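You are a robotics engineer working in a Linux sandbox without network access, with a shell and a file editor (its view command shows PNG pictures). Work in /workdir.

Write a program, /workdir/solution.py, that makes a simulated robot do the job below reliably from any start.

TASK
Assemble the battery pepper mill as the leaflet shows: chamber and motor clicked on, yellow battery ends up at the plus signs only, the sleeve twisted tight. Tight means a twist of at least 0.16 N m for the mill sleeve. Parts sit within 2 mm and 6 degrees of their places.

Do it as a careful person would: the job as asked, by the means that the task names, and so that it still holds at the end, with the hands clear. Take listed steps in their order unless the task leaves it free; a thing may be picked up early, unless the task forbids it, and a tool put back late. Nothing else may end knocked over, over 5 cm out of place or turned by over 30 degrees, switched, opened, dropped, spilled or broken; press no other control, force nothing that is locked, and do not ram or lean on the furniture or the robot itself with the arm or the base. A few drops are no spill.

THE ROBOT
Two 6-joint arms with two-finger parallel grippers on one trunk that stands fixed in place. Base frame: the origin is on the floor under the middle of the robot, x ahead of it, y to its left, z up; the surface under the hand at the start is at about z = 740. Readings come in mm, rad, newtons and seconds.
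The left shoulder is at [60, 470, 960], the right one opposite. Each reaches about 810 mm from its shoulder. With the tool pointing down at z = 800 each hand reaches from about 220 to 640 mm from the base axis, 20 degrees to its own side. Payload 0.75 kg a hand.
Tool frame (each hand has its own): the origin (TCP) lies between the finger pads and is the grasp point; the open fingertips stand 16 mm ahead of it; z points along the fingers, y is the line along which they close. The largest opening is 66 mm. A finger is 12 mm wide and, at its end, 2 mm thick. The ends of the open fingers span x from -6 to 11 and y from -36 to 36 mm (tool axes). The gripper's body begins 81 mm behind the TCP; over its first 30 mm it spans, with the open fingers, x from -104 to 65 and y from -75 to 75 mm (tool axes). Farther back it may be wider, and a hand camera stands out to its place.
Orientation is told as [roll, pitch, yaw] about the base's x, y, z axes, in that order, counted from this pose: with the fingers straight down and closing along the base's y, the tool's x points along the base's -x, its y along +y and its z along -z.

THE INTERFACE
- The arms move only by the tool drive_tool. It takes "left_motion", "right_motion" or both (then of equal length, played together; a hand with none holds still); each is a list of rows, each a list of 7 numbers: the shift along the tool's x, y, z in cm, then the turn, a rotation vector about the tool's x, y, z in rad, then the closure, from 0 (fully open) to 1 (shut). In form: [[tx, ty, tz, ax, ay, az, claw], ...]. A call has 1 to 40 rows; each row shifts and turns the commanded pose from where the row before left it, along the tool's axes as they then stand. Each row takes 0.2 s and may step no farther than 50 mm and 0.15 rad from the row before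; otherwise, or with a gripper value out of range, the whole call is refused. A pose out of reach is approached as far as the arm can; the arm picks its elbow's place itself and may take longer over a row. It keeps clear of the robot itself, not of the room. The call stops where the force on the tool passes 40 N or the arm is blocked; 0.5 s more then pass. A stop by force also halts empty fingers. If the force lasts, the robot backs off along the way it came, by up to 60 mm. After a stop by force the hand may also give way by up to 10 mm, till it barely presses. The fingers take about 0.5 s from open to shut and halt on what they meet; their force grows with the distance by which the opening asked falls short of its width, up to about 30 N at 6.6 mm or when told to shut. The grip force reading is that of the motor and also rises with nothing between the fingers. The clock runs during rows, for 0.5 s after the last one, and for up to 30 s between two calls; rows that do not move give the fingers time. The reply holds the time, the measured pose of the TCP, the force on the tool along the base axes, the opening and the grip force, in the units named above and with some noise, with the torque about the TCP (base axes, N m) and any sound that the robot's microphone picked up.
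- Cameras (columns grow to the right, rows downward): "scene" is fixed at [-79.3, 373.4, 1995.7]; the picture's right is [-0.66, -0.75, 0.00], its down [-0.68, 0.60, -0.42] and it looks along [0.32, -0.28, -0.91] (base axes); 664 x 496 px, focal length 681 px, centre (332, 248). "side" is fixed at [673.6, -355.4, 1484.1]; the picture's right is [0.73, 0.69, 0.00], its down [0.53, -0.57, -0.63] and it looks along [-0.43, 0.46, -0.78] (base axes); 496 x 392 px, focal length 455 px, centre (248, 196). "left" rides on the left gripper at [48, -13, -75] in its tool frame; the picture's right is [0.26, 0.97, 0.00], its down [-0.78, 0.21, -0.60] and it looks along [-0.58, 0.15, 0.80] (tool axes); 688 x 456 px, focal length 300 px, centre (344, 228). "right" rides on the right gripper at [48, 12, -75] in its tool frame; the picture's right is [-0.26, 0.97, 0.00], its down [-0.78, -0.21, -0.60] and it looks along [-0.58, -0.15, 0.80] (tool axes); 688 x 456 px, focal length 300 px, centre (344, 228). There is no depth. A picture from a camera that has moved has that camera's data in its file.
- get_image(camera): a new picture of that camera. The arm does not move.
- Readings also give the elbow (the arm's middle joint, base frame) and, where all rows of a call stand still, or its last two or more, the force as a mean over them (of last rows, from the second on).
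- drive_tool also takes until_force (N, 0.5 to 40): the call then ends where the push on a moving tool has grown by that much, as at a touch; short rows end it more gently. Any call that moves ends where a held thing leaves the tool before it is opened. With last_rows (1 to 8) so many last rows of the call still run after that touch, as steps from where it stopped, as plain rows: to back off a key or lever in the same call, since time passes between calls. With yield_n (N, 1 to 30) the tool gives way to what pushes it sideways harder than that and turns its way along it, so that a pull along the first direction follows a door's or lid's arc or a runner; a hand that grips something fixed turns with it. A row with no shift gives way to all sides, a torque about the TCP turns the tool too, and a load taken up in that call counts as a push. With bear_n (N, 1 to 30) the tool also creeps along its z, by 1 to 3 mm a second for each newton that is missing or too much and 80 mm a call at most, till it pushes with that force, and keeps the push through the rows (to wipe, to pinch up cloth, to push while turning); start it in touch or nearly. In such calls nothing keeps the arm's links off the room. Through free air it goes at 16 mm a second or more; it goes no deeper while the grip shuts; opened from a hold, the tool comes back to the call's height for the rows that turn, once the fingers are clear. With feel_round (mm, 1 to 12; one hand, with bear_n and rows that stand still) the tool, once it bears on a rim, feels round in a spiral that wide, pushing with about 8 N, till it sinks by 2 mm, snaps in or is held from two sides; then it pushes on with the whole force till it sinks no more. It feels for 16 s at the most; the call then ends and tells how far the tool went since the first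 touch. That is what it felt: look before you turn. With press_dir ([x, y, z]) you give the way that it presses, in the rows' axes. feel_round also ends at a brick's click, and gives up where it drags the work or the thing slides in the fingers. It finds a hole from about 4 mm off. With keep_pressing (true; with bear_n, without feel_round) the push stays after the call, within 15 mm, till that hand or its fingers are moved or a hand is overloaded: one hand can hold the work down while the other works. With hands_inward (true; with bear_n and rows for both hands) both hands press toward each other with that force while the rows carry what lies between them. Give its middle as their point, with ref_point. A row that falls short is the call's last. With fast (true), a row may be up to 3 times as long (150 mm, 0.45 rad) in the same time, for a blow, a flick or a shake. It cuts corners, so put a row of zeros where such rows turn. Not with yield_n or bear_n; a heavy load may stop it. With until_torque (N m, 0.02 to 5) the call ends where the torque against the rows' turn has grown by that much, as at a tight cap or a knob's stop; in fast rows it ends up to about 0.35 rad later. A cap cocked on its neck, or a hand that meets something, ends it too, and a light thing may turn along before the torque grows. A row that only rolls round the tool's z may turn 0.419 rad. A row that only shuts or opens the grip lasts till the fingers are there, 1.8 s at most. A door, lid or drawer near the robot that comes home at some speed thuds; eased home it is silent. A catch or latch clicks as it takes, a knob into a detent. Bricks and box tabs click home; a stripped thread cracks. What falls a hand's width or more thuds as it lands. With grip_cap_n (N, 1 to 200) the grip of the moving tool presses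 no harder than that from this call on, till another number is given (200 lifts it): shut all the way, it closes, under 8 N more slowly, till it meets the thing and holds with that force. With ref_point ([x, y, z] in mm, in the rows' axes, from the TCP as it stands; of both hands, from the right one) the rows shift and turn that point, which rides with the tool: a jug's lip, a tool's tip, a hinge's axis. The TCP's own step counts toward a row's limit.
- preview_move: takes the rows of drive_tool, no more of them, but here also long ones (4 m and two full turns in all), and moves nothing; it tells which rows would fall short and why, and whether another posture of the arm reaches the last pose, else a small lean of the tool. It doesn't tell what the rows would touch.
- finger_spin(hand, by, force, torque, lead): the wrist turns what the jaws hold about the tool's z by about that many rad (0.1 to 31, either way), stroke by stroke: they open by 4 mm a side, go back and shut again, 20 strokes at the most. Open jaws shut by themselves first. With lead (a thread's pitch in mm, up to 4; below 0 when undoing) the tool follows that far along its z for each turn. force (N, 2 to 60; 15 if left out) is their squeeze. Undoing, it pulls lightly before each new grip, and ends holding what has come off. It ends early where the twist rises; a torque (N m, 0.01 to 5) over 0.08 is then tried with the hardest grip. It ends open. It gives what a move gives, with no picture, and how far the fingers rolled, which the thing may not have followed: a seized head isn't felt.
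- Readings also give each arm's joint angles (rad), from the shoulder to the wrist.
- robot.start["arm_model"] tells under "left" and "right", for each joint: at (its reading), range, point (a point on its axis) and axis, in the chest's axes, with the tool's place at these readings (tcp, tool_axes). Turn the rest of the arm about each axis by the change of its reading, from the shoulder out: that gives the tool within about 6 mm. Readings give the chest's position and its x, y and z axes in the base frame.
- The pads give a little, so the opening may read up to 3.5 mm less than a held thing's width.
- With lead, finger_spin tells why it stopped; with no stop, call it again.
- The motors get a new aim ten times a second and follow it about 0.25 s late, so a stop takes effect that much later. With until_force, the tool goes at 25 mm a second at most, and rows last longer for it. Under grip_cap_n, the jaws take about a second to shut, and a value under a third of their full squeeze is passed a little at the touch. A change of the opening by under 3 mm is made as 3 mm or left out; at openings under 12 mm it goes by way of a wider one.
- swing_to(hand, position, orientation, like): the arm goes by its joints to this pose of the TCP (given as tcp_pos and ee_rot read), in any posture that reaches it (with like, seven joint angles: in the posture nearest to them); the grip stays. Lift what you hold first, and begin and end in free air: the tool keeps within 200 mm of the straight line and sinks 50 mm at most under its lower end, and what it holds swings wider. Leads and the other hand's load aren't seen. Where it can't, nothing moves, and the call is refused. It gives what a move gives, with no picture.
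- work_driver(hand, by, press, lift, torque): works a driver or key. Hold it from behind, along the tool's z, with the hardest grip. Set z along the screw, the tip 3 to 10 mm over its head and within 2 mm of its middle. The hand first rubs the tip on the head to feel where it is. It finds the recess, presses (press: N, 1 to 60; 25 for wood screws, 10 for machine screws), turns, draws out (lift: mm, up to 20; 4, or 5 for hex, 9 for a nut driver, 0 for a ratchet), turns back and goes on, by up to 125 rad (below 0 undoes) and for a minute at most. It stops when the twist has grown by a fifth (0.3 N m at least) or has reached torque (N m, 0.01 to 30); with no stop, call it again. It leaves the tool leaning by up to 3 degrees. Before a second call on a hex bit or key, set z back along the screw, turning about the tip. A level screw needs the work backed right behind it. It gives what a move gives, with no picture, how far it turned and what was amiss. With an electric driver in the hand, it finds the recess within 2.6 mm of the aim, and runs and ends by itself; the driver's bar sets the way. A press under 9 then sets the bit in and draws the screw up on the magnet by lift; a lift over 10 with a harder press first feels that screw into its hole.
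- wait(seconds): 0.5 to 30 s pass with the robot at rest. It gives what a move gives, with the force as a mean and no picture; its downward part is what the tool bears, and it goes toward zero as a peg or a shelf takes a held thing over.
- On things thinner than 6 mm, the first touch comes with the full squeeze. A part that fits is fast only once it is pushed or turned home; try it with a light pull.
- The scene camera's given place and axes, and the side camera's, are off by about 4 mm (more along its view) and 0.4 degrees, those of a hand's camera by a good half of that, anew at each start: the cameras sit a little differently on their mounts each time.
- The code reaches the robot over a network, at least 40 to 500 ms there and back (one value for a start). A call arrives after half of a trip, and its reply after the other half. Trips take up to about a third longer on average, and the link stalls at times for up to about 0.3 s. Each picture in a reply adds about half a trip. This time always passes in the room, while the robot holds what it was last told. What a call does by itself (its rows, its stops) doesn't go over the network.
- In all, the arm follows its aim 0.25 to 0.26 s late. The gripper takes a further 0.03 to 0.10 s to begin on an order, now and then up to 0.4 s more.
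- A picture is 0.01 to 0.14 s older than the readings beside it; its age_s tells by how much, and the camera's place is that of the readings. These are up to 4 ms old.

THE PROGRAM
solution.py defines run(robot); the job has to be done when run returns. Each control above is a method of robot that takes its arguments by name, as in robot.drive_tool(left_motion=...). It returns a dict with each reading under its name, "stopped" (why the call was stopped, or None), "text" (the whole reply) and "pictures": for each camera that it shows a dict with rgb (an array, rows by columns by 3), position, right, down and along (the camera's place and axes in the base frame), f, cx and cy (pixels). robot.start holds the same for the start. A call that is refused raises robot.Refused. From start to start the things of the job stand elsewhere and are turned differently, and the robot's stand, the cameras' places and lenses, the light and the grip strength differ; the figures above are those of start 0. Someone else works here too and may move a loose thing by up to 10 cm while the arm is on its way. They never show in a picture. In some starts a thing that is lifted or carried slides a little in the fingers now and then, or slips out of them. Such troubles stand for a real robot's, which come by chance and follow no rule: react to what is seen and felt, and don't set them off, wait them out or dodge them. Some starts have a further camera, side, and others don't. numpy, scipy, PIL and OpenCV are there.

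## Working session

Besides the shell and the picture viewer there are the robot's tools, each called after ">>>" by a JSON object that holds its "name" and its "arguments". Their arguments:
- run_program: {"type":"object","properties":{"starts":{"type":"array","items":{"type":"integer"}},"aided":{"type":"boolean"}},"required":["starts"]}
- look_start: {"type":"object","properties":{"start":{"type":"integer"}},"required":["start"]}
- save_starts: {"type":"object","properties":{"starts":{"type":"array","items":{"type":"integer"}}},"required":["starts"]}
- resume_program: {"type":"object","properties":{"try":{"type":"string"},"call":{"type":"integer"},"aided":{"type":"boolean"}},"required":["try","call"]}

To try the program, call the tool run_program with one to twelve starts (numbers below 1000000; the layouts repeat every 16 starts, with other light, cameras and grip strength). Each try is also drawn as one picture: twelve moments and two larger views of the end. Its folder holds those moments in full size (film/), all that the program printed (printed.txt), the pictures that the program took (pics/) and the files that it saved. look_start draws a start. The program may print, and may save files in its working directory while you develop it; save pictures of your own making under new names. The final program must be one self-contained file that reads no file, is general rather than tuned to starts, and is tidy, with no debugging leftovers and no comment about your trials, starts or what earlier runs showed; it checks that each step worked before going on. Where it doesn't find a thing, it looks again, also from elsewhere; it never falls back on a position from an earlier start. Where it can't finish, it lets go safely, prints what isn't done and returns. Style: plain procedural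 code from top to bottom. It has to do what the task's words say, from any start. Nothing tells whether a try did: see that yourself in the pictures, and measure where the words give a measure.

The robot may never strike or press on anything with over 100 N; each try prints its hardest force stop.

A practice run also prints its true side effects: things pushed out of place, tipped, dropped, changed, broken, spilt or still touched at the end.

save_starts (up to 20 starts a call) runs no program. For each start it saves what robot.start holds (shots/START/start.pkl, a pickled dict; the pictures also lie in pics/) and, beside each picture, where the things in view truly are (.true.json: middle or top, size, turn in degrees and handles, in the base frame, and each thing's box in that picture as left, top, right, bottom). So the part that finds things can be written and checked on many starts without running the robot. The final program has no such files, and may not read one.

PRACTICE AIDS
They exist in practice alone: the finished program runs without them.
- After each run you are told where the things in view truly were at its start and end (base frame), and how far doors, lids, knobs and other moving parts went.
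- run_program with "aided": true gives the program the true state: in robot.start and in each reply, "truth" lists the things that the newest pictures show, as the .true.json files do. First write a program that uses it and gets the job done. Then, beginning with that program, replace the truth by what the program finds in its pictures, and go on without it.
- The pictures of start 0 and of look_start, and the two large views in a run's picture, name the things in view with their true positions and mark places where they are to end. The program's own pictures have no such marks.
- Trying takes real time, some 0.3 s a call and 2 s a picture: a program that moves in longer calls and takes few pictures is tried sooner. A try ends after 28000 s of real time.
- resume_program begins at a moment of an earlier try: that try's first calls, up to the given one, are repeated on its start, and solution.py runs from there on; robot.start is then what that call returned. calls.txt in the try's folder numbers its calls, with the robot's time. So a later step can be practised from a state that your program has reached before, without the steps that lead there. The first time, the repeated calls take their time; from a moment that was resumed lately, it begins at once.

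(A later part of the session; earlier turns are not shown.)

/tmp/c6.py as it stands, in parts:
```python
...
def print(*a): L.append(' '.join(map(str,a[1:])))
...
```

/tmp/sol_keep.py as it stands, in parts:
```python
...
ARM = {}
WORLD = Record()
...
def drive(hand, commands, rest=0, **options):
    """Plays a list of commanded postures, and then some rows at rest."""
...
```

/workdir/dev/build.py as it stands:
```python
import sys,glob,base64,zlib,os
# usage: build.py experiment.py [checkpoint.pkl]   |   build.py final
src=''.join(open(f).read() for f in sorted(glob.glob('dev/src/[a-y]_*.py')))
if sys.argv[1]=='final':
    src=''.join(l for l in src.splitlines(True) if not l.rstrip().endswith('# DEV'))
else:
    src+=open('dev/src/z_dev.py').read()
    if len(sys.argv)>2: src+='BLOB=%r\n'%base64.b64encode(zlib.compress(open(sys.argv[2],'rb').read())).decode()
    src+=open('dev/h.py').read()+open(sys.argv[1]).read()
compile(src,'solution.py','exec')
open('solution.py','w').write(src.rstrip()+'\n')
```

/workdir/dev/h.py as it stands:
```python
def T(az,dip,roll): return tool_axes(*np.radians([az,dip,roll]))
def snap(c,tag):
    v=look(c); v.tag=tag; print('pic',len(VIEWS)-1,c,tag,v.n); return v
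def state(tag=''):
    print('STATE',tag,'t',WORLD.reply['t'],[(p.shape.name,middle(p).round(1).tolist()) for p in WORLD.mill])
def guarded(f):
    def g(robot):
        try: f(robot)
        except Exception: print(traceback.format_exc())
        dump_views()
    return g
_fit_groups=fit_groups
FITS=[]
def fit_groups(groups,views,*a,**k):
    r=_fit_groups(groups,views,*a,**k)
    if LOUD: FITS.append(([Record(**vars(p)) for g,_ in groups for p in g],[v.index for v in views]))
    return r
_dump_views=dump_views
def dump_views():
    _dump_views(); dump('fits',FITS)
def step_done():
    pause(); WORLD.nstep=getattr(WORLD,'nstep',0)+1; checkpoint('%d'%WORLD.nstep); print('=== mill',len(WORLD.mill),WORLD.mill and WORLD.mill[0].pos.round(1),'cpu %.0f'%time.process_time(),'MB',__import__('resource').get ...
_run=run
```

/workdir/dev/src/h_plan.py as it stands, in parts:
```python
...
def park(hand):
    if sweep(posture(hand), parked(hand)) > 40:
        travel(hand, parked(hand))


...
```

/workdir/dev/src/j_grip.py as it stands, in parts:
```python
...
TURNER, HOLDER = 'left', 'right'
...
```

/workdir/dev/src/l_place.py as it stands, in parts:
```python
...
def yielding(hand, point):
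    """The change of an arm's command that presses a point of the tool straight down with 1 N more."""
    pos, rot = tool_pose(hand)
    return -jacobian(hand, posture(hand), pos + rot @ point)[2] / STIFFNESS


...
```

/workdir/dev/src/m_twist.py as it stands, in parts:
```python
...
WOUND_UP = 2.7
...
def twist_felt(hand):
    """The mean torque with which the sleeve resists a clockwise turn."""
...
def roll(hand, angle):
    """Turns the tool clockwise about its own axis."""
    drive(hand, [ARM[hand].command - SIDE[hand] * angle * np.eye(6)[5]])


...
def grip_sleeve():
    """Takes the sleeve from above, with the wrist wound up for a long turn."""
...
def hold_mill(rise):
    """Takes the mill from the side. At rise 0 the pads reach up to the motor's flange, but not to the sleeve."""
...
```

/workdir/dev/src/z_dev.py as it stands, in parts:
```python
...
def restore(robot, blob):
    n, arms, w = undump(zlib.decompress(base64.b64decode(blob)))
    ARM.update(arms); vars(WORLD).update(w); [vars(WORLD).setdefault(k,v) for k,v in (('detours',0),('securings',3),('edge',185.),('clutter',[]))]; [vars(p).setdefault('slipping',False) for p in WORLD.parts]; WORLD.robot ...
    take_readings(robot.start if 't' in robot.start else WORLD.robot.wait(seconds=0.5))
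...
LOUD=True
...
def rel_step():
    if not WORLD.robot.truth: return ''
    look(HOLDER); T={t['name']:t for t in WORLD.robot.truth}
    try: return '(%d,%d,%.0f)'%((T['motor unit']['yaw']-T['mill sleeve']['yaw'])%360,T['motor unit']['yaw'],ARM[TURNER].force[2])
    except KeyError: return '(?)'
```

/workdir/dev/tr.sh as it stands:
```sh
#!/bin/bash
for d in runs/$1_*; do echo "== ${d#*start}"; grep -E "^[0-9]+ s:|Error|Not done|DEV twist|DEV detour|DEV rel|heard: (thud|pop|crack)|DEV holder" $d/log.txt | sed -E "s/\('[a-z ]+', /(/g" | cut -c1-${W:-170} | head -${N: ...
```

>>> {"name": "run_program", "arguments": {"starts": [249,250,251,252,253,254,255,256,259,260]}}

```text
start 249: the program ran to its end; ended at 1975 s after 1342 calls; force stops 0; side effects: none; picture: runs/045_start249/film.png
truly, at the start (base frame, mm): mill foot middle [503.0, 20.0, 760.0], turned -128.0 degrees; burr ring middle [331.0, 75.0, 748.0], turned -90.0 degrees; burr shaft middle [400.0, -18.0, 769.0], turned -47.0 degrees; battery middle [405.0, -136.0, 757.0], turned -90.0 degrees; battery middle [405.0, -182.0, 757.0], turned -90.0 degrees; battery middle [405.0, -228.0, 757.0], turned -90.0 degrees; battery middle [405.0, -274.0, 757.0], turned -90.0 degrees; pepper chamber middle [495.0, 152.0, 772.0], turned -2.0 degrees; motor unit middle [324.0, 216.0, 770.0], turned -166.0 degrees; mill sleeve middle [583.0, -188.0, 766.0], turned -4.0 degrees; battery parts board middle [455.0, -205.0, 749.0], turned -90.0 degrees; mint chocolate middle [320.0, -455.0, 748.0], turned -93.0 degrees; milk chocolate middle [395.0, -455.0, 748.0], turned -87.0 degrees; marshmallow pack middle [480.0, -452.0, 752.0], turned -94.0 degrees; grinder parts board middle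 [466.0, 223.0, 745.0], turned -106.0 degrees; cracker pack middle [580.0, -437.0, 751.0], turned -88.0 degrees
truly, at the end (base frame, mm): mill foot middle [405.0, 88.0, 760.0], turned -152.0 degrees; burr ring middle [404.0, 88.0, 773.0], turned 177.0 degrees; burr shaft middle [404.0, 87.0, 794.0], turned -93.0 degrees; battery middle [416.0, 82.0, 906.0], turned 88.0 degrees; battery middle [394.0, 94.0, 906.0], turned 67.0 degrees; battery middle [412.0, 99.0, 906.0], turned -77.0 degrees; battery middle [399.0, 77.0, 906.0], turned -23.0 degrees; pepper chamber middle [405.0, 88.0, 797.0], turned -38.0 degrees; motor unit middle [405.0, 88.0, 865.0], turned -167.0 degrees; mill sleeve middle [405.0, 88.0, 896.0], turned -129.0 degrees; mint chocolate middle [320.0, -455.0, 748.0], turned -93.0 degrees; milk chocolate middle [395.0, -455.0, 748.0], turned -87.0 degrees; grinder parts board middle [466.0, 223.0, 745.0], turned -106.0 degrees; marshmallow pack middle [480.0, -452.0, 752.0], turned -94.0 degrees; battery parts board middle [454.0, -208.0, 749.0], turned -89.0 degrees; brown pizza box left front ear middle [359.0, -552.0, 741.0], turned to -0.0 degrees (shut 90.0, open 0.0)
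truly, parts that move: brown pizza box left front ear turns from 90 (shut) to 0 (open) degrees: -0 at the start, -0 to -0 on the way, -0 at the end; brown pizza box left side turns from 90 (shut) to 0 (open) degrees: 0 at the start, 0 to 0 on the way, 0 at the end; brown pizza box left back ear turns from 90 (shut) to 0 (open) degrees: 0 at the start, 0 to 0 on the way, 0 at the end
[]

start 250: the program ran to its end; ended at 1522 s after 1025 calls; force stops 0; side effects: none; picture: runs/045_start250/film.png
truly, at the start (base frame, mm): mill foot middle [380.0, 166.0, 760.0], turned -89.0 degrees; burr ring middle [292.0, 149.0, 748.0], turned 61.0 degrees; burr shaft middle [294.0, 228.0, 769.0], turned -64.0 degrees; battery middle [350.0, 34.0, 757.0], turned -119.0 degrees; battery middle [328.0, -6.0, 757.0], turned -119.0 degrees; battery middle [306.0, -47.0, 757.0], turned -119.0 degrees; battery middle [284.0, -87.0, 757.0], turned -119.0 degrees; pepper chamber middle [317.0, 308.0, 772.0], turned -118.0 degrees; motor unit middle [366.0, 433.0, 772.0], turned -40.0 degrees; mill sleeve middle [395.0, -55.0, 776.0], turned -165.0 degrees; battery parts board middle [361.0, -50.0, 749.0], turned -119.0 degrees; grinder parts board middle [339.0, 364.0, 745.0], turned -92.0 degrees; marshmallow pack middle [380.0, -303.0, 752.0], turned -94.0 degrees; milk chocolate middle [295.0, -305.0, 748.0], turned -87.0 degrees; cracker pack middle [480.0, -287.0, 751.0], turned -88.0 degrees; mint chocolate middle [220.0, -305.0, 748.0], turned -93.0 degrees
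truly, at the end (base frame, mm): mill foot middle [367.0, 151.0, 760.0], turned -113.0 degrees; burr ring middle [367.0, 151.0, 773.0], turned 33.0 degrees; burr shaft middle [367.0, 151.0, 794.0], turned -78.0 degrees; battery middle [355.0, 155.0, 906.0], turned 58.0 degrees; battery middle [379.0, 146.0, 906.0], turned -80.0 degrees; battery middle [371.0, 163.0, 906.0], turned -77.0 degrees; battery middle [364.0, 138.0, 906.0], turned -73.0 degrees; pepper chamber middle [367.0, 151.0, 797.0], turned -142.0 degrees; motor unit middle [367.0, 151.0, 865.0], turned 28.0 degrees; mill sleeve middle [367.0, 151.0, 896.0], turned 93.0 degrees; milk chocolate middle [295.0, -305.0, 748.0], turned -87.0 degrees; grinder parts board middle [339.0, 364.0, 745.0], turned -92.0 degrees; marshmallow pack middle [380.0, -303.0, 752.0], turned -94.0 degrees; mint chocolate middle [220.0, -305.0, 748.0], turned -93.0 degrees; brown pizza box left front ear middle [258.0, -402.0, 741.0], turned to -0.0 degrees (shut 90.0, open 0.0); brown pizza box left side middle [368.0, -402.0, 741.0], turned to 0.0 degrees (shut 90.0, open 0.0)
truly, parts that move: brown pizza box left front ear turns from 90 (shut) to 0 (open) degrees: -0 at the start, -0 to -0 on the way, -0 at the end; brown pizza box left side turns from 90 (shut) to 0 (open) degrees: 0 at the start, 0 to 0 on the way, 0 at the end; brown pizza box front wall turns from 90 (shut) to 0 (open) degrees: -0 at the start, -0 to -0 on the way, -0 at the end; brown pizza box left back ear turns from 90 (shut) to 0 (open) degrees: 0 at the start, 0 to 0 on the way, 0 at the end; brown pizza box left lid wing turns from 90 (shut) to 0 (open) degrees: 0 at the start, 0 to 0 on the way, 0 at the end
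[]

start 251: the program ran to its end; ended at 1600 s after 1023 calls; force stops 0; side effects: none; picture: runs/045_start251/film.png
truly, at the start (base frame, mm): mill foot middle [447.0, 129.0, 760.0], turned -76.0 degrees; burr ring middle [293.0, 113.0, 748.0], turned -90.0 degrees; burr shaft middle [369.0, 182.0, 769.0], turned 65.0 degrees; battery middle [359.0, -37.0, 757.0], turned -94.0 degrees; battery middle [356.0, -83.0, 757.0], turned -94.0 degrees; battery middle [353.0, -129.0, 757.0], turned -94.0 degrees; battery middle [349.0, -175.0, 757.0], turned -94.0 degrees; pepper chamber middle [449.0, 303.0, 772.0], turned 0.0 degrees; motor unit middle [474.0, 429.0, 774.0], turned -162.0 degrees; mill sleeve middle [501.0, -153.0, 776.0], turned 159.0 degrees; battery parts board middle [404.0, -109.0, 749.0], turned -94.0 degrees; grinder parts board middle [418.0, 349.0, 745.0], turned -73.0 degrees; milk chocolate middle [345.0, -355.0, 748.0], turned -87.0 degrees; marshmallow pack middle [430.0, -353.0, 752.0], turned -94.0 degrees; mint chocolate middle [270.0, -355.0, 748.0], turned -93.0 degrees; cracker pack middle [530.0, -337.0, 751.0], turned -88.0 degrees
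truly, at the end (base frame, mm): mill foot middle [373.0, 101.0, 760.0], turned -101.0 degrees; burr ring middle [373.0, 101.0, 773.0], turned -117.0 degrees; burr shaft middle [373.0, 101.0, 794.0], turned 39.0 degrees; battery middle [360.0, 100.0, 906.0], turned 84.0 degrees; battery middle [385.0, 101.0, 906.0], turned 126.0 degrees; battery middle [373.0, 114.0, 906.0], turned -16.0 degrees; battery middle [372.0, 88.0, 906.0], turned -17.0 degrees; pepper chamber middle [373.0, 101.0, 797.0], turned -35.0 degrees; motor unit middle [373.0, 101.0, 865.0], turned 44.0 degrees; mill sleeve middle [373.0, 101.0, 896.0], turned 83.0 degrees; mint chocolate middle [270.0, -355.0, 748.0], turned -93.0 degrees; milk chocolate middle [345.0, -355.0, 748.0], turned -87.0 degrees; grinder parts board middle [418.0, 349.0, 745.0], turned -73.0 degrees; marshmallow pack middle [430.0, -353.0, 752.0], turned -94.0 degrees; brown pizza box left front ear middle [308.0, -452.0, 741.0], turned to -0.0 degrees (shut 90.0, open 0.0); brown pizza box left side middle [418.0, -452.0, 741.0], turned to 0.0 degrees (shut 90.0, open 0.0)
truly, parts that move: brown pizza box left front ear turns from 90 (shut) to 0 (open) degrees: -0 at the start, -0 to -0 on the way, -0 at the end; brown pizza box left side turns from 90 (shut) to 0 (open) degrees: 0 at the start, 0 to 0 on the way, 0 at the end; brown pizza box left back ear turns from 90 (shut) to 0 (open) degrees: 0 at the start, 0 to 0 on the way, 0 at the end
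[]

start 252: the program ran to its end; ended at 2041 s after 1433 calls; force stops 0; side effects: none; picture: runs/045_start252/film.png
truly, at the start (base frame, mm): mill foot middle [407.0, 29.0, 760.0], turned -87.0 degrees; burr ring middle [383.0, 400.0, 748.0], turned -139.0 degrees; burr shaft middle [271.0, 333.0, 747.0], turned 76.0 degrees; battery middle [355.0, -87.0, 757.0], turned -90.0 degrees; battery middle [355.0, -133.0, 757.0], turned -90.0 degrees; battery middle [355.0, -179.0, 757.0], turned -90.0 degrees; battery middle [355.0, -225.0, 757.0], turned -90.0 degrees; pepper chamber middle [406.0, 186.0, 772.0], turned 92.0 degrees; motor unit middle [481.0, 8.0, 764.0], turned 151.0 degrees; mill sleeve middle [513.0, -111.0, 776.0], turned 142.0 degrees; grinder parts board middle [405.0, 240.0, 745.0], turned -93.0 degrees; battery parts board middle [405.0, -155.0, 749.0], turned -90.0 degrees; milk chocolate middle [345.0, -405.0, 748.0], turned -87.0 degrees; mint chocolate middle [270.0, -405.0, 748.0], turned -93.0 degrees; marshmallow pack middle [430.0, -402.0, 752.0], turned -94.0 degrees; leaflet middle [679.0, 29.0, 873.0], turned -87.0 degrees
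truly, at the end (base frame, mm): mill foot middle [313.0, 58.0, 760.0], turned -75.0 degrees; burr shaft middle [314.0, 57.0, 794.0], turned -141.0 degrees; battery middle [315.0, 70.0, 906.0], turned -142.0 degrees; battery middle [302.0, 60.0, 906.0], turned 23.0 degrees; battery middle [325.0, 57.0, 906.0], turned -6.0 degrees; battery middle [312.0, 45.0, 906.0], turned -151.0 degrees; pepper chamber middle [313.0, 58.0, 797.0], turned 53.0 degrees; motor unit middle [313.0, 58.0, 865.0], turned -142.0 degrees; mill sleeve middle [313.0, 58.0, 896.0], turned -44.0 degrees; mint chocolate middle [270.0, -405.0, 748.0], turned -93.0 degrees; milk chocolate middle [345.0, -405.0, 748.0], turned -87.0 degrees; marshmallow pack middle [430.0, -402.0, 752.0], turned -94.0 degrees; grinder parts board middle [405.0, 240.0, 745.0], turned -93.0 degrees; brown pizza box left front ear middle [309.0, -502.0, 741.0], turned to -0.0 degrees (shut 90.0, open 0.0); brown pizza box left side middle [418.0, -502.0, 741.0], turned to 0.0 degrees (shut 90.0, open 0.0); battery parts board middle [404.0, -158.0, 749.0], turned -89.0 degrees
truly, parts that move: brown pizza box left front ear turns from 90 (shut) to 0 (open) degrees: -0 at the start, -0 to -0 on the way, -0 at the end; brown pizza box left side turns from 90 (shut) to 0 (open) degrees: 0 at the start, 0 to 0 on the way, 0 at the end; brown pizza box left back ear turns from 90 (shut) to 0 (open) degrees: 0 at the start, 0 to 0 on the way, 0 at the end; brown pizza box front wall turns from 90 (shut) to 0 (open) degrees: -0 at the start, -0 to -0 on the way, -0 at the end
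[]

start 253: the program ran to its end; ended at 1786 s after 1239 calls; force stops 0; side effects: none; picture: runs/045_start253/film.png
truly, at the start (base frame, mm): mill foot middle [482.0, 78.0, 760.0], turned -112.0 degrees; burr ring middle [418.0, 371.0, 753.0], turned -87.0 degrees; burr shaft middle [330.0, 218.0, 769.0], turned 104.0 degrees; battery middle [424.0, -78.0, 757.0], turned -100.0 degrees; battery middle [415.0, -123.0, 757.0], turned -100.0 degrees; battery middle [407.0, -169.0, 757.0], turned -100.0 degrees; battery middle [399.0, -214.0, 757.0], turned -100.0 degrees; pepper chamber middle [524.0, 208.0, 772.0], turned 100.0 degrees; motor unit middle [319.0, 127.0, 764.0], turned 138.0 degrees; mill sleeve middle [528.0, -138.0, 776.0], turned 120.0 degrees; grinder parts board middle [443.0, 264.0, 745.0], turned -93.0 degrees; battery parts board middle [460.0, -154.0, 749.0], turned -100.0 degrees; leaflet middle [706.0, 62.0, 873.0], turned -91.0 degrees; mint chocolate middle [320.0, -405.0, 748.0], turned -93.0 degrees; milk chocolate middle [395.0, -405.0, 748.0], turned -87.0 degrees; marshmallow pack middle [480.0, -403.0, 752.0], turned -94.0 degrees
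truly, at the end (base frame, mm): mill foot middle [402.0, 92.0, 760.0], turned 41.0 degrees; burr ring middle [401.0, 92.0, 773.0], turned 46.0 degrees; burr shaft middle [402.0, 93.0, 794.0], turned -44.0 degrees; battery middle [404.0, 80.0, 906.0], turned -39.0 degrees; battery middle [401.0, 104.0, 906.0], turned 7.0 degrees; battery middle [415.0, 95.0, 906.0], turned 157.0 degrees; battery middle [391.0, 90.0, 906.0], turned 159.0 degrees; pepper chamber middle [402.0, 92.0, 797.0], turned -67.0 degrees; motor unit middle [402.0, 92.0, 865.0], turned -37.0 degrees; mill sleeve middle [402.0, 92.0, 896.0], turned -52.0 degrees; mint chocolate middle [320.0, -405.0, 748.0], turned -93.0 degrees; milk chocolate middle [395.0, -405.0, 748.0], turned -87.0 degrees; marshmallow pack middle [480.0, -403.0, 752.0], turned -94.0 degrees; brown pizza box left front ear middle [358.0, -502.0, 741.0], turned to -0.0 degrees (shut 90.0, open 0.0); grinder parts board middle [443.0, 264.0, 745.0], turned -93.0 degrees; brown pizza box left side middle [468.0, -502.0, 741.0], turned to 0.0 degrees (shut 90.0, open 0.0)
truly, parts that move: brown pizza box left front ear turns from 90 (shut) to 0 (open) degrees: -0 at the start, -0 to -0 on the way, -0 at the end; brown pizza box left side turns from 90 (shut) to 0 (open) degrees: 0 at the start, 0 to 0 on the way, 0 at the end; brown pizza box inner wall turns from 90 (shut) to 0 (open) degrees: 0 at the start, 0 to 0 on the way, 0 at the end
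[]

start 254: the program ran to its end; ended at 1834 s after 1174 calls; force stops 0; side effects: none; picture: runs/045_start254/film.png
truly, at the start (base frame, mm): mill foot middle [408.0, 88.0, 760.0], turned -70.0 degrees; burr ring middle [535.0, 301.0, 748.0], turned 40.0 degrees; burr shaft middle [498.0, 71.0, 769.0], turned -93.0 degrees; battery middle [373.0, -75.0, 757.0], turned -99.0 degrees; battery middle [366.0, -120.0, 757.0], turned -99.0 degrees; battery middle [358.0, -166.0, 757.0], turned -99.0 degrees; battery middle [351.0, -211.0, 757.0], turned -99.0 degrees; pepper chamber middle [463.0, 305.0, 772.0], turned 47.0 degrees; motor unit middle [329.0, 90.0, 764.0], turned 29.0 degrees; mill sleeve middle [441.0, -208.0, 776.0], turned -130.0 degrees; battery parts board middle [412.0, -151.0, 749.0], turned -99.0 degrees; milk chocolate middle [345.0, -405.0, 748.0], turned -87.0 degrees; mint chocolate middle [270.0, -405.0, 748.0], turned -93.0 degrees; marshmallow pack middle [430.0, -403.0, 752.0], turned -94.0 degrees; grinder parts board middle [419.0, 295.0, 745.0], turned -83.0 degrees; cracker pack middle [530.0, -387.0, 751.0], turned -88.0 degrees
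truly, at the end (base frame, mm): mill foot middle [429.0, 108.0, 760.0], turned -172.0 degrees; burr ring middle [429.0, 108.0, 773.0], turned -23.0 degrees; burr shaft middle [429.0, 109.0, 794.0], turned -155.0 degrees; battery middle [420.0, 117.0, 906.0], turned 97.0 degrees; battery middle [438.0, 99.0, 906.0], turned 105.0 degrees; battery middle [420.0, 99.0, 906.0], turned -89.0 degrees; battery middle [437.0, 117.0, 906.0], turned -30.0 degrees; pepper chamber middle [429.0, 108.0, 797.0], turned 15.0 degrees; motor unit middle [429.0, 108.0, 865.0], turned 0.0 degrees; mill sleeve middle [429.0, 108.0, 896.0], turned 13.0 degrees; mint chocolate middle [270.0, -405.0, 748.0], turned -93.0 degrees; milk chocolate middle [345.0, -405.0, 748.0], turned -87.0 degrees; marshmallow pack middle [430.0, -403.0, 752.0], turned -94.0 degrees; grinder parts board middle [419.0, 295.0, 745.0], turned -83.0 degrees; brown pizza box left front ear middle [308.0, -502.0, 741.0], turned to -0.0 degrees (shut 90.0, open 0.0); brown pizza box left side middle [418.0, -502.0, 741.0], turned to 0.0 degrees (shut 90.0, open 0.0)
truly, parts that move: brown pizza box left front ear turns from 90 (shut) to 0 (open) degrees: -0 at the start, -0 to -0 on the way, -0 at the end; brown pizza box left side turns from 90 (shut) to 0 (open) degrees: 0 at the start, 0 to 0 on the way, 0 at the end; brown pizza box left back ear turns from 90 (shut) to 0 (open) degrees: 0 at the start, 0 to 0 on the way, 0 at the end
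[]

start 255: the program ran to its end; ended at 1752 s after 1121 calls; force stops 0; side effects: none; picture: runs/045_start255/film.png
truly, at the start (base frame, mm): mill foot middle [491.0, 138.0, 760.0], turned -91.0 degrees; burr ring middle [350.0, 362.0, 753.0], turned -105.0 degrees; burr shaft middle [323.0, 93.0, 769.0], turned -147.0 degrees; battery middle [428.0, 47.0, 757.0], turned -94.0 degrees; battery middle [425.0, 1.0, 757.0], turned -94.0 degrees; battery middle [422.0, -45.0, 757.0], turned -94.0 degrees; battery middle [419.0, -90.0, 757.0], turned -94.0 degrees; pepper chamber middle [540.0, 271.0, 772.0], turned 24.0 degrees; motor unit middle [332.0, 237.0, 764.0], turned -115.0 degrees; mill sleeve middle [523.0, -27.0, 823.0], turned -94.0 degrees; battery parts board middle [474.0, -24.0, 749.0], turned -94.0 degrees; mint chocolate middle [320.0, -305.0, 748.0], turned -93.0 degrees; milk chocolate middle [395.0, -305.0, 748.0], turned -87.0 degrees; grinder parts board middle [461.0, 347.0, 745.0], turned -107.0 degrees; marshmallow pack middle [480.0, -303.0, 752.0], turned -94.0 degrees; cracker pack middle [580.0, -287.0, 751.0], turned -88.0 degrees
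truly, at the end (base frame, mm): mill foot middle [289.0, 151.0, 760.0], turned 156.0 degrees; burr ring middle [289.0, 151.0, 773.0], turned -156.0 degrees; burr shaft middle [289.0, 152.0, 794.0], turned -172.0 degrees; battery middle [288.0, 164.0, 906.0], turned -61.0 degrees; battery middle [290.0, 139.0, 906.0], turned -101.0 degrees; battery middle [276.0, 151.0, 906.0], turned -24.0 degrees; battery middle [302.0, 153.0, 906.0], turned -11.0 degrees; pepper chamber middle [289.0, 151.0, 797.0], turned -32.0 degrees; motor unit middle [289.0, 151.0, 865.0], turned -41.0 degrees; mill sleeve middle [289.0, 151.0, 896.0], turned 84.0 degrees; mint chocolate middle [320.0, -305.0, 748.0], turned -93.0 degrees; brown pizza box left front ear middle [358.0, -402.0, 741.0], turned to -0.0 degrees (shut 90.0, open 0.0); milk chocolate middle [395.0, -305.0, 748.0], turned -87.0 degrees; grinder parts board middle [461.0, 347.0, 745.0], turned -107.0 degrees; brown pizza box inner wall middle [306.0, -505.0, 741.0], turned to 0.0 degrees (shut 90.0, open 0.0); brown pizza box wall top middle [333.0, -505.0, 741.0], turned to -0.0 degrees (shut 90.0, open 0.0)
truly, parts that move: brown pizza box left front ear turns from 90 (shut) to 0 (open) degrees: -0 at the start, -0 to -0 on the way, -0 at the end; brown pizza box inner wall turns from 90 (shut) to 0 (open) degrees: 0 at the start, 0 to 0 on the way, 0 at the end; brown pizza box wall top turns from 90 (shut) to 0 (open) degrees: -0 at the start, -0 to -0 on the way, -0 at the end; brown pizza box left side turns from 90 (shut) to 0 (open) degrees: 0 at the start, 0 to 0 on the way, 0 at the end; brown pizza box front wall turns from 90 (shut) to 0 (open) degrees: -0 at the start, -0 to -0 on the way, -0 at the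 end; brown pizza box left back ear turns from 90 (shut) to 0 (open) degrees: 0 at the start, 0 to 0 on the way, 0 at the end
[]

start 256: the program ran to its end; ended at 1968 s after 1097 calls; force stops 0; side effects: none; picture: runs/045_start256/film.png
truly, at the start (base frame, mm): mill foot middle [371.0, 133.0, 760.0], turned -82.0 degrees; burr ring middle [425.0, 332.0, 758.0], turned 138.0 degrees; burr shaft middle [440.0, 98.0, 769.0], turned -61.0 degrees; battery middle [305.0, -5.0, 757.0], turned -95.0 degrees; battery middle [301.0, -51.0, 757.0], turned -95.0 degrees; battery middle [296.0, -97.0, 757.0], turned -95.0 degrees; battery middle [292.0, -143.0, 757.0], turned -95.0 degrees; pepper chamber middle [394.0, 264.0, 772.0], turned -75.0 degrees; motor unit middle [269.0, 162.0, 764.0], turned 60.0 degrees; mill sleeve middle [430.0, -88.0, 776.0], turned -155.0 degrees; battery parts board middle [348.0, -78.0, 749.0], turned -95.0 degrees; grinder parts board middle [343.0, 349.0, 745.0], turned -109.0 degrees; leaflet middle [635.0, 142.0, 873.0], turned -87.0 degrees; marshmallow pack middle [380.0, -352.0, 752.0], turned -94.0 degrees; milk chocolate middle [295.0, -355.0, 748.0], turned -87.0 degrees; cracker pack middle [480.0, -337.0, 751.0], turned -88.0 degrees
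truly, at the end (base frame, mm): mill foot middle [363.0, 102.0, 760.0], turned -125.0 degrees; burr ring middle [363.0, 103.0, 773.0], turned -163.0 degrees; burr shaft middle [363.0, 103.0, 794.0], turned -88.0 degrees; battery middle [362.0, 89.0, 906.0], turned -45.0 degrees; battery middle [350.0, 103.0, 906.0], turned 108.0 degrees; battery middle [363.0, 114.0, 906.0], turned -117.0 degrees; battery middle [375.0, 102.0, 906.0], turned 106.0 degrees; pepper chamber middle [363.0, 102.0, 797.0], turned -131.0 degrees; motor unit middle [363.0, 102.0, 865.0], turned 45.0 degrees; mill sleeve middle [363.0, 102.0, 896.0], turned -12.0 degrees; milk chocolate middle [295.0, -355.0, 748.0], turned -87.0 degrees; grinder parts board middle [343.0, 349.0, 745.0], turned -109.0 degrees; marshmallow pack middle [380.0, -352.0, 752.0], turned -94.0 degrees; mint chocolate middle [220.0, -355.0, 748.0], turned -93.0 degrees; brown pizza box left front ear middle [259.0, -452.0, 741.0], turned to -0.0 degrees (shut 90.0, open 0.0); brown pizza box left side middle [368.0, -452.0, 741.0], turned to 0.0 degrees (shut 90.0, open 0.0)
truly, parts that move: brown pizza box left front ear turns from 90 (shut) to 0 (open) degrees: -0 at the start, -0 to -0 on the way, -0 at the end; brown pizza box left side turns from 90 (shut) to 0 (open) degrees: 0 at the start, 0 to 0 on the way, 0 at the end; brown pizza box left back ear turns from 90 (shut) to 0 (open) degrees: 0 at the start, 0 to 0 on the way, 0 at the end
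[]

start 259: the program ran to its end; ended at 2006 s after 1361 calls; force stops 0; side effects: none; picture: runs/045_start259/film.png
truly, at the start (base frame, mm): mill foot middle [474.0, 198.0, 760.0], turned -92.0 degrees; burr ring middle [584.0, 92.0, 748.0], turned 116.0 degrees; burr shaft middle [315.0, 268.0, 769.0], turned -178.0 degrees; battery middle [405.0, 13.0, 757.0], turned -90.0 degrees; battery middle [405.0, -33.0, 757.0], turned -90.0 degrees; battery middle [405.0, -79.0, 757.0], turned -90.0 degrees; battery middle [405.0, -125.0, 757.0], turned -90.0 degrees; pepper chamber middle [514.0, 304.0, 772.0], turned 67.0 degrees; motor unit middle [602.0, 432.0, 764.0], turned -92.0 degrees; mill sleeve middle [567.0, -41.0, 773.0], turned -83.0 degrees; battery parts board middle [455.0, -55.0, 749.0], turned -90.0 degrees; mint chocolate middle [320.0, -305.0, 748.0], turned -93.0 degrees; milk chocolate middle [395.0, -305.0, 748.0], turned -87.0 degrees; marshmallow pack middle [480.0, -303.0, 752.0], turned -94.0 degrees; grinder parts board middle [476.0, 398.0, 745.0], turned -93.0 degrees; cracker pack middle [580.0, -287.0, 751.0], turned -88.0 degrees
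truly, at the end (base frame, mm): mill foot middle [304.0, 100.0, 760.0], turned -144.0 degrees; burr ring middle [304.0, 100.0, 773.0], turned -173.0 degrees; burr shaft middle [304.0, 100.0, 794.0], turned 133.0 degrees; battery middle [310.0, 90.0, 906.0], turned -93.0 degrees; battery middle [299.0, 112.0, 906.0], turned 91.0 degrees; battery middle [315.0, 106.0, 906.0], turned -48.0 degrees; battery middle [292.0, 95.0, 906.0], turned -45.0 degrees; pepper chamber middle [304.0, 100.0, 797.0], turned 5.0 degrees; motor unit middle [304.0, 100.0, 865.0], turned -15.0 degrees; mill sleeve middle [304.0, 100.0, 896.0], turned 155.0 degrees; mint chocolate middle [320.0, -305.0, 748.0], turned -93.0 degrees; brown pizza box left front ear middle [358.0, -402.0, 741.0], turned to -0.0 degrees (shut 90.0, open 0.0); milk chocolate middle [395.0, -305.0, 748.0], turned -87.0 degrees; brown pizza box inner wall middle [306.0, -505.0, 741.0], turned to 0.0 degrees (shut 90.0, open 0.0); brown pizza box wall top middle [333.0, -505.0, 741.0], turned to -0.0 degrees (shut 90.0, open 0.0); brown pizza box front wall middle [360.0, -505.0, 741.0], turned to -0.0 degrees (shut 90.0, open 0.0)
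truly, parts that move: brown pizza box left front ear turns from 90 (shut) to 0 (open) degrees: -0 at the start, -0 to -0 on the way, -0 at the end; brown pizza box inner wall turns from 90 (shut) to 0 (open) degrees: 0 at the start, 0 to 0 on the way, 0 at the end; brown pizza box wall top turns from 90 (shut) to 0 (open) degrees: -0 at the start, -0 to -0 on the way, -0 at the end; brown pizza box left side turns from 90 (shut) to 0 (open) degrees: 0 at the start, 0 to 0 on the way, 0 at the end; brown pizza box front wall turns from 90 (shut) to 0 (open) degrees: -0 at the start, -0 to -0 on the way, -0 at the end; brown pizza box left back ear turns from 90 (shut) to 0 (open) degrees: 0 at the start, 0 to 0 on the way, 0 at the end
[]

start 260: the program ran to its end; ended at 1536 s after 1070 calls; force stops 0; side effects: none; picture: runs/045_start260/film.png
truly, at the start (base frame, mm): mill foot middle [507.0, 113.0, 760.0], turned -80.0 degrees; burr ring middle [548.0, 344.0, 758.0], turned 60.0 degrees; burr shaft middle [604.0, 186.0, 769.0], turned -69.0 degrees; battery middle [455.0, -37.0, 757.0], turned -90.0 degrees; battery middle [455.0, -83.0, 757.0], turned -90.0 degrees; battery middle [455.0, -129.0, 757.0], turned -90.0 degrees; battery middle [455.0, -175.0, 757.0], turned -90.0 degrees; pepper chamber middle [493.0, 397.0, 772.0], turned -56.0 degrees; motor unit middle [358.0, 396.0, 770.0], turned 158.0 degrees; mill sleeve middle [597.0, -70.0, 776.0], turned -152.0 degrees; grinder parts board middle [490.0, 333.0, 745.0], turned -103.0 degrees; battery parts board middle [505.0, -105.0, 749.0], turned -90.0 degrees; mint chocolate middle [370.0, -355.0, 748.0], turned -93.0 degrees; milk chocolate middle [445.0, -355.0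, 748.0], turned -87.0 degrees; marshmallow pack middle [530.0, -353.0, 752.0], turned -94.0 degrees
truly, at the end (base frame, mm): mill foot middle [350.0, 64.0, 760.0], turned 179.0 degrees; burr ring middle [351.0, 64.0, 773.0], turned -1.0 degrees; burr shaft middle [351.0, 64.0, 794.0], turned -171.0 degrees; battery middle [340.0, 71.0, 906.0], turned 143.0 degrees; battery middle [360.0, 57.0, 906.0], turned 144.0 degrees; battery middle [344.0, 54.0, 906.0], turned -18.0 degrees; battery middle [357.0, 76.0, 906.0], turned -19.0 degrees; pepper chamber middle [350.0, 64.0, 797.0], turned -130.0 degrees; motor unit middle [350.0, 64.0, 865.0], turned 11.0 degrees; mill sleeve middle [350.0, 64.0, 896.0], turned 78.0 degrees; mint chocolate middle [370.0, -355.0, 748.0], turned -93.0 degrees; milk chocolate middle [445.0, -355.0, 748.0], turned -87.0 degrees; brown pizza box left front ear middle [408.0, -452.0, 741.0], turned to -0.0 degrees (shut 90.0, open 0.0); grinder parts board middle [490.0, 333.0, 745.0], turned -103.0 degrees; marshmallow pack middle [530.0, -353.0, 752.0], turned -94.0 degrees; brown pizza box inner wall middle [356.0, -555.0, 741.0], turned to 0.0 degrees (shut 90.0, open 0.0)
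truly, parts that move: brown pizza box left front ear turns from 90 (shut) to 0 (open) degrees: -0 at the start, -0 to -0 on the way, -0 at the end; brown pizza box inner wall turns from 90 (shut) to 0 (open) degrees: 0 at the start, 0 to 0 on the way, 0 at the end; brown pizza box wall top turns from 90 (shut) to 0 (open) degrees: -0 at the start, -0 to -0 on the way, -0 at the end; brown pizza box left side turns from 90 (shut) to 0 (open) degrees: 0 at the start, 0 to 0 on the way, 0 at the end; brown pizza box front wall turns from 90 (shut) to 0 (open) degrees: -0 at the start, -0 to -0 on the way, -0 at the end; brown pizza box left back ear turns from 90 (shut) to 0 (open) degrees: 0 at the start, 0 to 0 on the way, 0 at the end
[]
```

```bash
cd /workdir; bash dev/tr.sh 045; cat runs/045_start252/printed.txt | tail -5; grep "DEV off seat" runs/045_start252/log.txt | cut -c1-150
```

```text
== 249
225 s: the foot is not where it was taken to be
862 s: the motor stops 11 mm over its place
DEV detour 0.16881699458625768 right [335. -15. 766.] sleeve
1641 s: the sleeve is not held as it should be
DEV holder [ 0.1  0.7 76.2] 0.7240803231366549
DEV twist 0.12 0.19 0.20 0.21 0.24 0.23 0.33 0.33 [-4.3  4.6 15.1] 
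== 250
DEV holder [ 0.1  0.  75.5] 0.46799242915030803
DEV twist 0.08 0.10 0.10 0.10 0.14 0.18 0.22 0.27 0.29 [ 1.2  0.2 23.1] 
== 251
DEV holder [ 0.1  0.4 74.4] 0.7908324759828227
DEV twist 0.05 0.05 0.11 0.12 0.13 0.18 0.20 0.22 0.25 0.24 [ 2.8 -1.1 17.9] 
== 252
DEV detour 0.19797072572548038 left [365. 390. 748.] burr shaft
DEV detour 0.2592218710469631 left [365. 390. 748.] burr shaft
DEV detour 0.29045048436077847 right [425. -90. 757.] battery
DEV holder [ 0.2  0.  74.2] 1.0
DEV twist 0.12 0.12 0.12 0.13 0.13 0.12 0.12 0.07 0.11 0.08 0.18 0.19 0.21 0.19 0.21 0.16 0.10 0.14 0.10 [ 2.4 -4.9 19.6] 
1671 s: the sleeve does not feel tight yet
DEV holder [-0.3  1.  75.5] 1.0
DEV twist 0.10 0.13 0.12 0.13 0.17 0.19 0.20 0.13 0.12 0.14 0.10 0.10 0.18 0.18 0.14 0.20 0.26 0.14 0.10 [-0.5  1.1 13.1] 
1865 s: the sleeve does not feel tight yet
DEV holder [ 0.   0.2 74.9] 1.0
DEV twist 0.11 0.11 0.20 0.24 0.30 0.28 0.15 0.12 0.11 0.11 0.14 0.22 0.29 0.26 [-2.1  4.2 15.1] 
== 253
DEV holder [ 1.3  1.9 75.1] 0.8534923000483575
DEV twist 0.05 0.08 0.06 0.07 0.06 0.05 0.08 0.08 0.06 0.05 0.09 0.07 0.08 0.01 0.07 0.05 0.07 0.05 0.08 [-1.1  2.6  9.2] 
1581 s: the sleeve does not feel tight yet
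DEV holder [-0.8  1.2 75. ] 0.7395147627409976
DEV twist 0.09 0.07 0.07 0.03 0.07 0.05 0.04 0.03 0.09 0.05 0.04 0.04 0.10 0.13 0.21 0.25 0.30 [ 0.1  0.  21.2] 
== 254
159 s: the foot is not seen where it lay a moment ago
174 s: the foot is not where it was taken to be
1493 s: the sleeve has slid in the fingers
1504 s: the sleeve has to be taken anew
DEV holder [-0.9  1.3 75.3] 0.5254225068484447
DEV twist 0.09 0.14 0.17 0.22 0.31 0.29 0.36 0.40 [ 3.9 -1.1 23.9] 
== 255
262 s: the burr ring is not seen where it lay a moment ago
279 s: the burr ring is not where it was taken to be
DEV holder [ 0.2  1.  74.8] 0.6273175599774785
DEV twist 0.13 0.11 0.14 0.13 0.16 0.19 0.23 0.24 [-0.6  3.7 22.1] 
== 256
208 s: the foot has slid in the fingers
228 s: the foot has to be taken anew
DEV holder [ 1.3  0.  73.7] 0.7720113327824193
DEV twist 0.12 0.09 0.15 0.17 0.23 0.20 0.21 0.25 0.19 0.18 0.13 0.11 0.13 0.16 0.24 0.25 [-0.1  1.3 21.3] 
== 259
235 s: the foot is not where it was taken to be
DEV detour 0.12561098723957578 left [470. 150. 747.] battery
1259 s: the battery is not held as it should be
DEV detour 0.03289461125104335 left [470. 150. 747.] battery
DEV detour 0.09637512681625839 left [425. 225. 766.] sleeve
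DEV holder [ 0.2 -0.1 72.9] 1.0
DEV twist 0.09 0.10 0.10 0.13 0.19 0.16 0.23 0.21 0.12 0.11 0.06 0.10 0.05 0.10 0.12 0.26 0.13 0.09 0.10 [ 1.1  0.5 21.2] 
== 260
DEV detour 0.11615028559452217 right [ 380. -225.  747.] battery
DEV holder [-0.2  0.8 74.6] 1.0
DEV twist 0.19 0.21 0.23 0.19 0.13 0.13 0.13 0.12 0.25 0.33 [ 0.8 -0.3 21.1] 
[]
DEV off seat burr ring [-0.1  0.2 -0. ] 0.9 0.75 127 
DEV off seat burr shaft [0.7 0.2 0. ] 0.8 0.53 219 
DEV off seat chamber [-0.7  0.2 -0.9] 0.9 0.62 509 heard: snap
DEV off seat motor [-0.2  0.1 -0.2] 0.3 0.48 444 heard: snap
DEV off seat battery [-0.2  0.7 -0.3] 0.2 0.5 83 
DEV off seat battery [-0.2 -0.   0.2] 0.7 0.4 98 
DEV off seat battery [-0.5 -0.2 -0.1] 0.1 0.46 79 
DEV off seat battery [ 0.4 -0.4 -0.1] 0.2 0.34 75 
DEV off seat sleeve [-0.3 -0.4 -0.8] 0.8 0.62 375 
```

```bash
cd /workdir; grep CHECKPOINT runs/045_start259/log.txt | tail -2; grep CHECKPOINT runs/045_start256/log.txt | tail -1; cat > dev/u1.py <<'E'
@guarded
def run(robot):
    global LOUD, WOUND_UP; LOUD=0; WOUND_UP=1.3
    restore(robot,BLOB)
    arm=ARM[TURNER]
    park(HOLDER); grip_sleeve()
    way = yielding(TURNER, np.zeros(3))
    drive(TURNER, [arm.command + 15 * way])
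    hold_mill(0.0)
    out=[]
    for i in range(34):
        roll(TURNER,-0.035)
        out.append('%.2f%s'%(twist_felt(TURNER),rel_step()))
    print('UNDO',*out, WORLD.sounds)
    builtins.print('UNDO',*out)
E
ls runs/045_start259/ck_* | sort -V | tail -1
```

```text
CHECKPOINT 31 call 1193 t 1795.9
CHECKPOINT 32 call 1357 t 1993.0
CHECKPOINT 24 call 1093 t 1953.3
runs/045_start259/ck_32.pkl
```

```bash
cd /workdir; cp solution.py /tmp/sol_045.py; python3 dev/build.py dev/u1.py runs/045_start259/ck_32.pkl
```

```text
(no output)
```

>>> {"name": "resume_program", "arguments": {"try": "045_start259", "call": 1357, "aided": true}}

```text
start 259: the program ran to its end; ended at 2246 s after 255 calls; force stops 0; side effects: mill chamber is still touched; mill motor is still touched; mill head is still touched; picture: runs/046_start259/film.png
truly, at the start (base frame, mm): mill foot middle [474.0, 198.0, 760.0], turned -92.0 degrees; burr ring middle [584.0, 92.0, 748.0], turned 116.0 degrees; burr shaft middle [315.0, 268.0, 769.0], turned -178.0 degrees; battery middle [405.0, 13.0, 757.0], turned -90.0 degrees; battery middle [405.0, -33.0, 757.0], turned -90.0 degrees; battery middle [405.0, -79.0, 757.0], turned -90.0 degrees; battery middle [405.0, -125.0, 757.0], turned -90.0 degrees; pepper chamber middle [514.0, 304.0, 772.0], turned 67.0 degrees; motor unit middle [602.0, 432.0, 764.0], turned -92.0 degrees; mill sleeve middle [567.0, -41.0, 773.0], turned -83.0 degrees; battery parts board middle [455.0, -55.0, 749.0], turned -90.0 degrees; mint chocolate middle [320.0, -305.0, 748.0], turned -93.0 degrees; milk chocolate middle [395.0, -305.0, 748.0], turned -87.0 degrees; marshmallow pack middle [480.0, -303.0, 752.0], turned -94.0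 degrees; grinder parts board middle [476.0, 398.0, 745.0], turned -93.0 degrees; cracker pack middle [580.0, -287.0, 751.0], turned -88.0 degrees
truly, at the end (base frame, mm): mill foot middle [302.0, 100.0, 760.0], turned -147.0 degrees; burr ring middle [302.0, 99.0, 773.0], turned -176.0 degrees; burr shaft middle [302.0, 99.0, 794.0], turned 130.0 degrees; battery middle [311.0, 92.0, 906.0], turned -71.0 degrees; battery middle [292.0, 108.0, 906.0], turned 113.0 degrees; battery middle [309.0, 109.0, 906.0], turned -26.0 degrees; battery middle [293.0, 90.0, 906.0], turned -23.0 degrees; pepper chamber middle [302.0, 100.0, 796.0], turned 1.0 degrees; motor unit middle [302.0, 100.0, 864.0], turned 7.0 degrees; mill sleeve middle [301.0, 100.0, 896.0], turned -141.0 degrees; battery parts board middle [454.0, -57.0, 749.0], turned -89.0 degrees; grinder parts board middle [476.0, 398.0, 745.0], turned -93.0 degrees; leaflet middle [715.0, 160.0, 873.0], turned -90.0 degrees; mint chocolate middle [320.0, -305.0, 748.0], turned -93.0 degrees; milk chocolate middle [395.0, -305.0, 748.0], turned -87.0 degrees; marshmallow pack middle [480.0, -303.0, 752.0], turned -94.0 degrees
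truly, parts that move: brown pizza box left front ear turns from 90 (shut) to 0 (open) degrees: -0 at the start, -0 to -0 on the way, -0 at the end; brown pizza box inner wall turns from 90 (shut) to 0 (open) degrees: 0 at the start, 0 to 0 on the way, 0 at the end; brown pizza box wall top turns from 90 (shut) to 0 (open) degrees: -0 at the start, -0 to -0 on the way, -0 at the end; brown pizza box left side turns from 90 (shut) to 0 (open) degrees: 0 at the start, 0 to 0 on the way, 0 at the end; brown pizza box front wall turns from 90 (shut) to 0 (open) degrees: -0 at the start, -0 to -0 on the way, -0 at the end; brown pizza box left back ear turns from 90 (shut) to 0 (open) degrees: 0 at the start, 0 to 0 on the way, 0 at the end
UNDO -0.14(189,-14,21) -0.19(190,-12,23) -0.20(190,-10,21) -0.37(190,-9,20) -0.35(189,-8,19) -0.29(187,-7,22) -0.27(187,-5,23) -0.21(187,-3,24) -0.17(187,-1,24) -0.24(186,0,22) -0.19(186,2,20) -0.31(186,4,23) -0.34(186,5,24) -0.37(184,5,20) -0.49(182,5,20) -0.57(180,5,24) -0.53(180,6,18) -0.67(178,6,22) -0.72(177,6,20) -0.39(175,7,18) -0.35(173,7,22) -0.31(171,7,22) -0.20(168,7,19) -0.25(167,7,22) -0.13(164,7,20) -0.23(162,7,24) -0.18(160,7,23) -0.11(158,7,20) -0.19(156,7,23) -0.13(154,7,16) -0.28(153,7,23) -0.29(151,7,18) -0.42(150,7,20) -0.59(148,7,22)
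```

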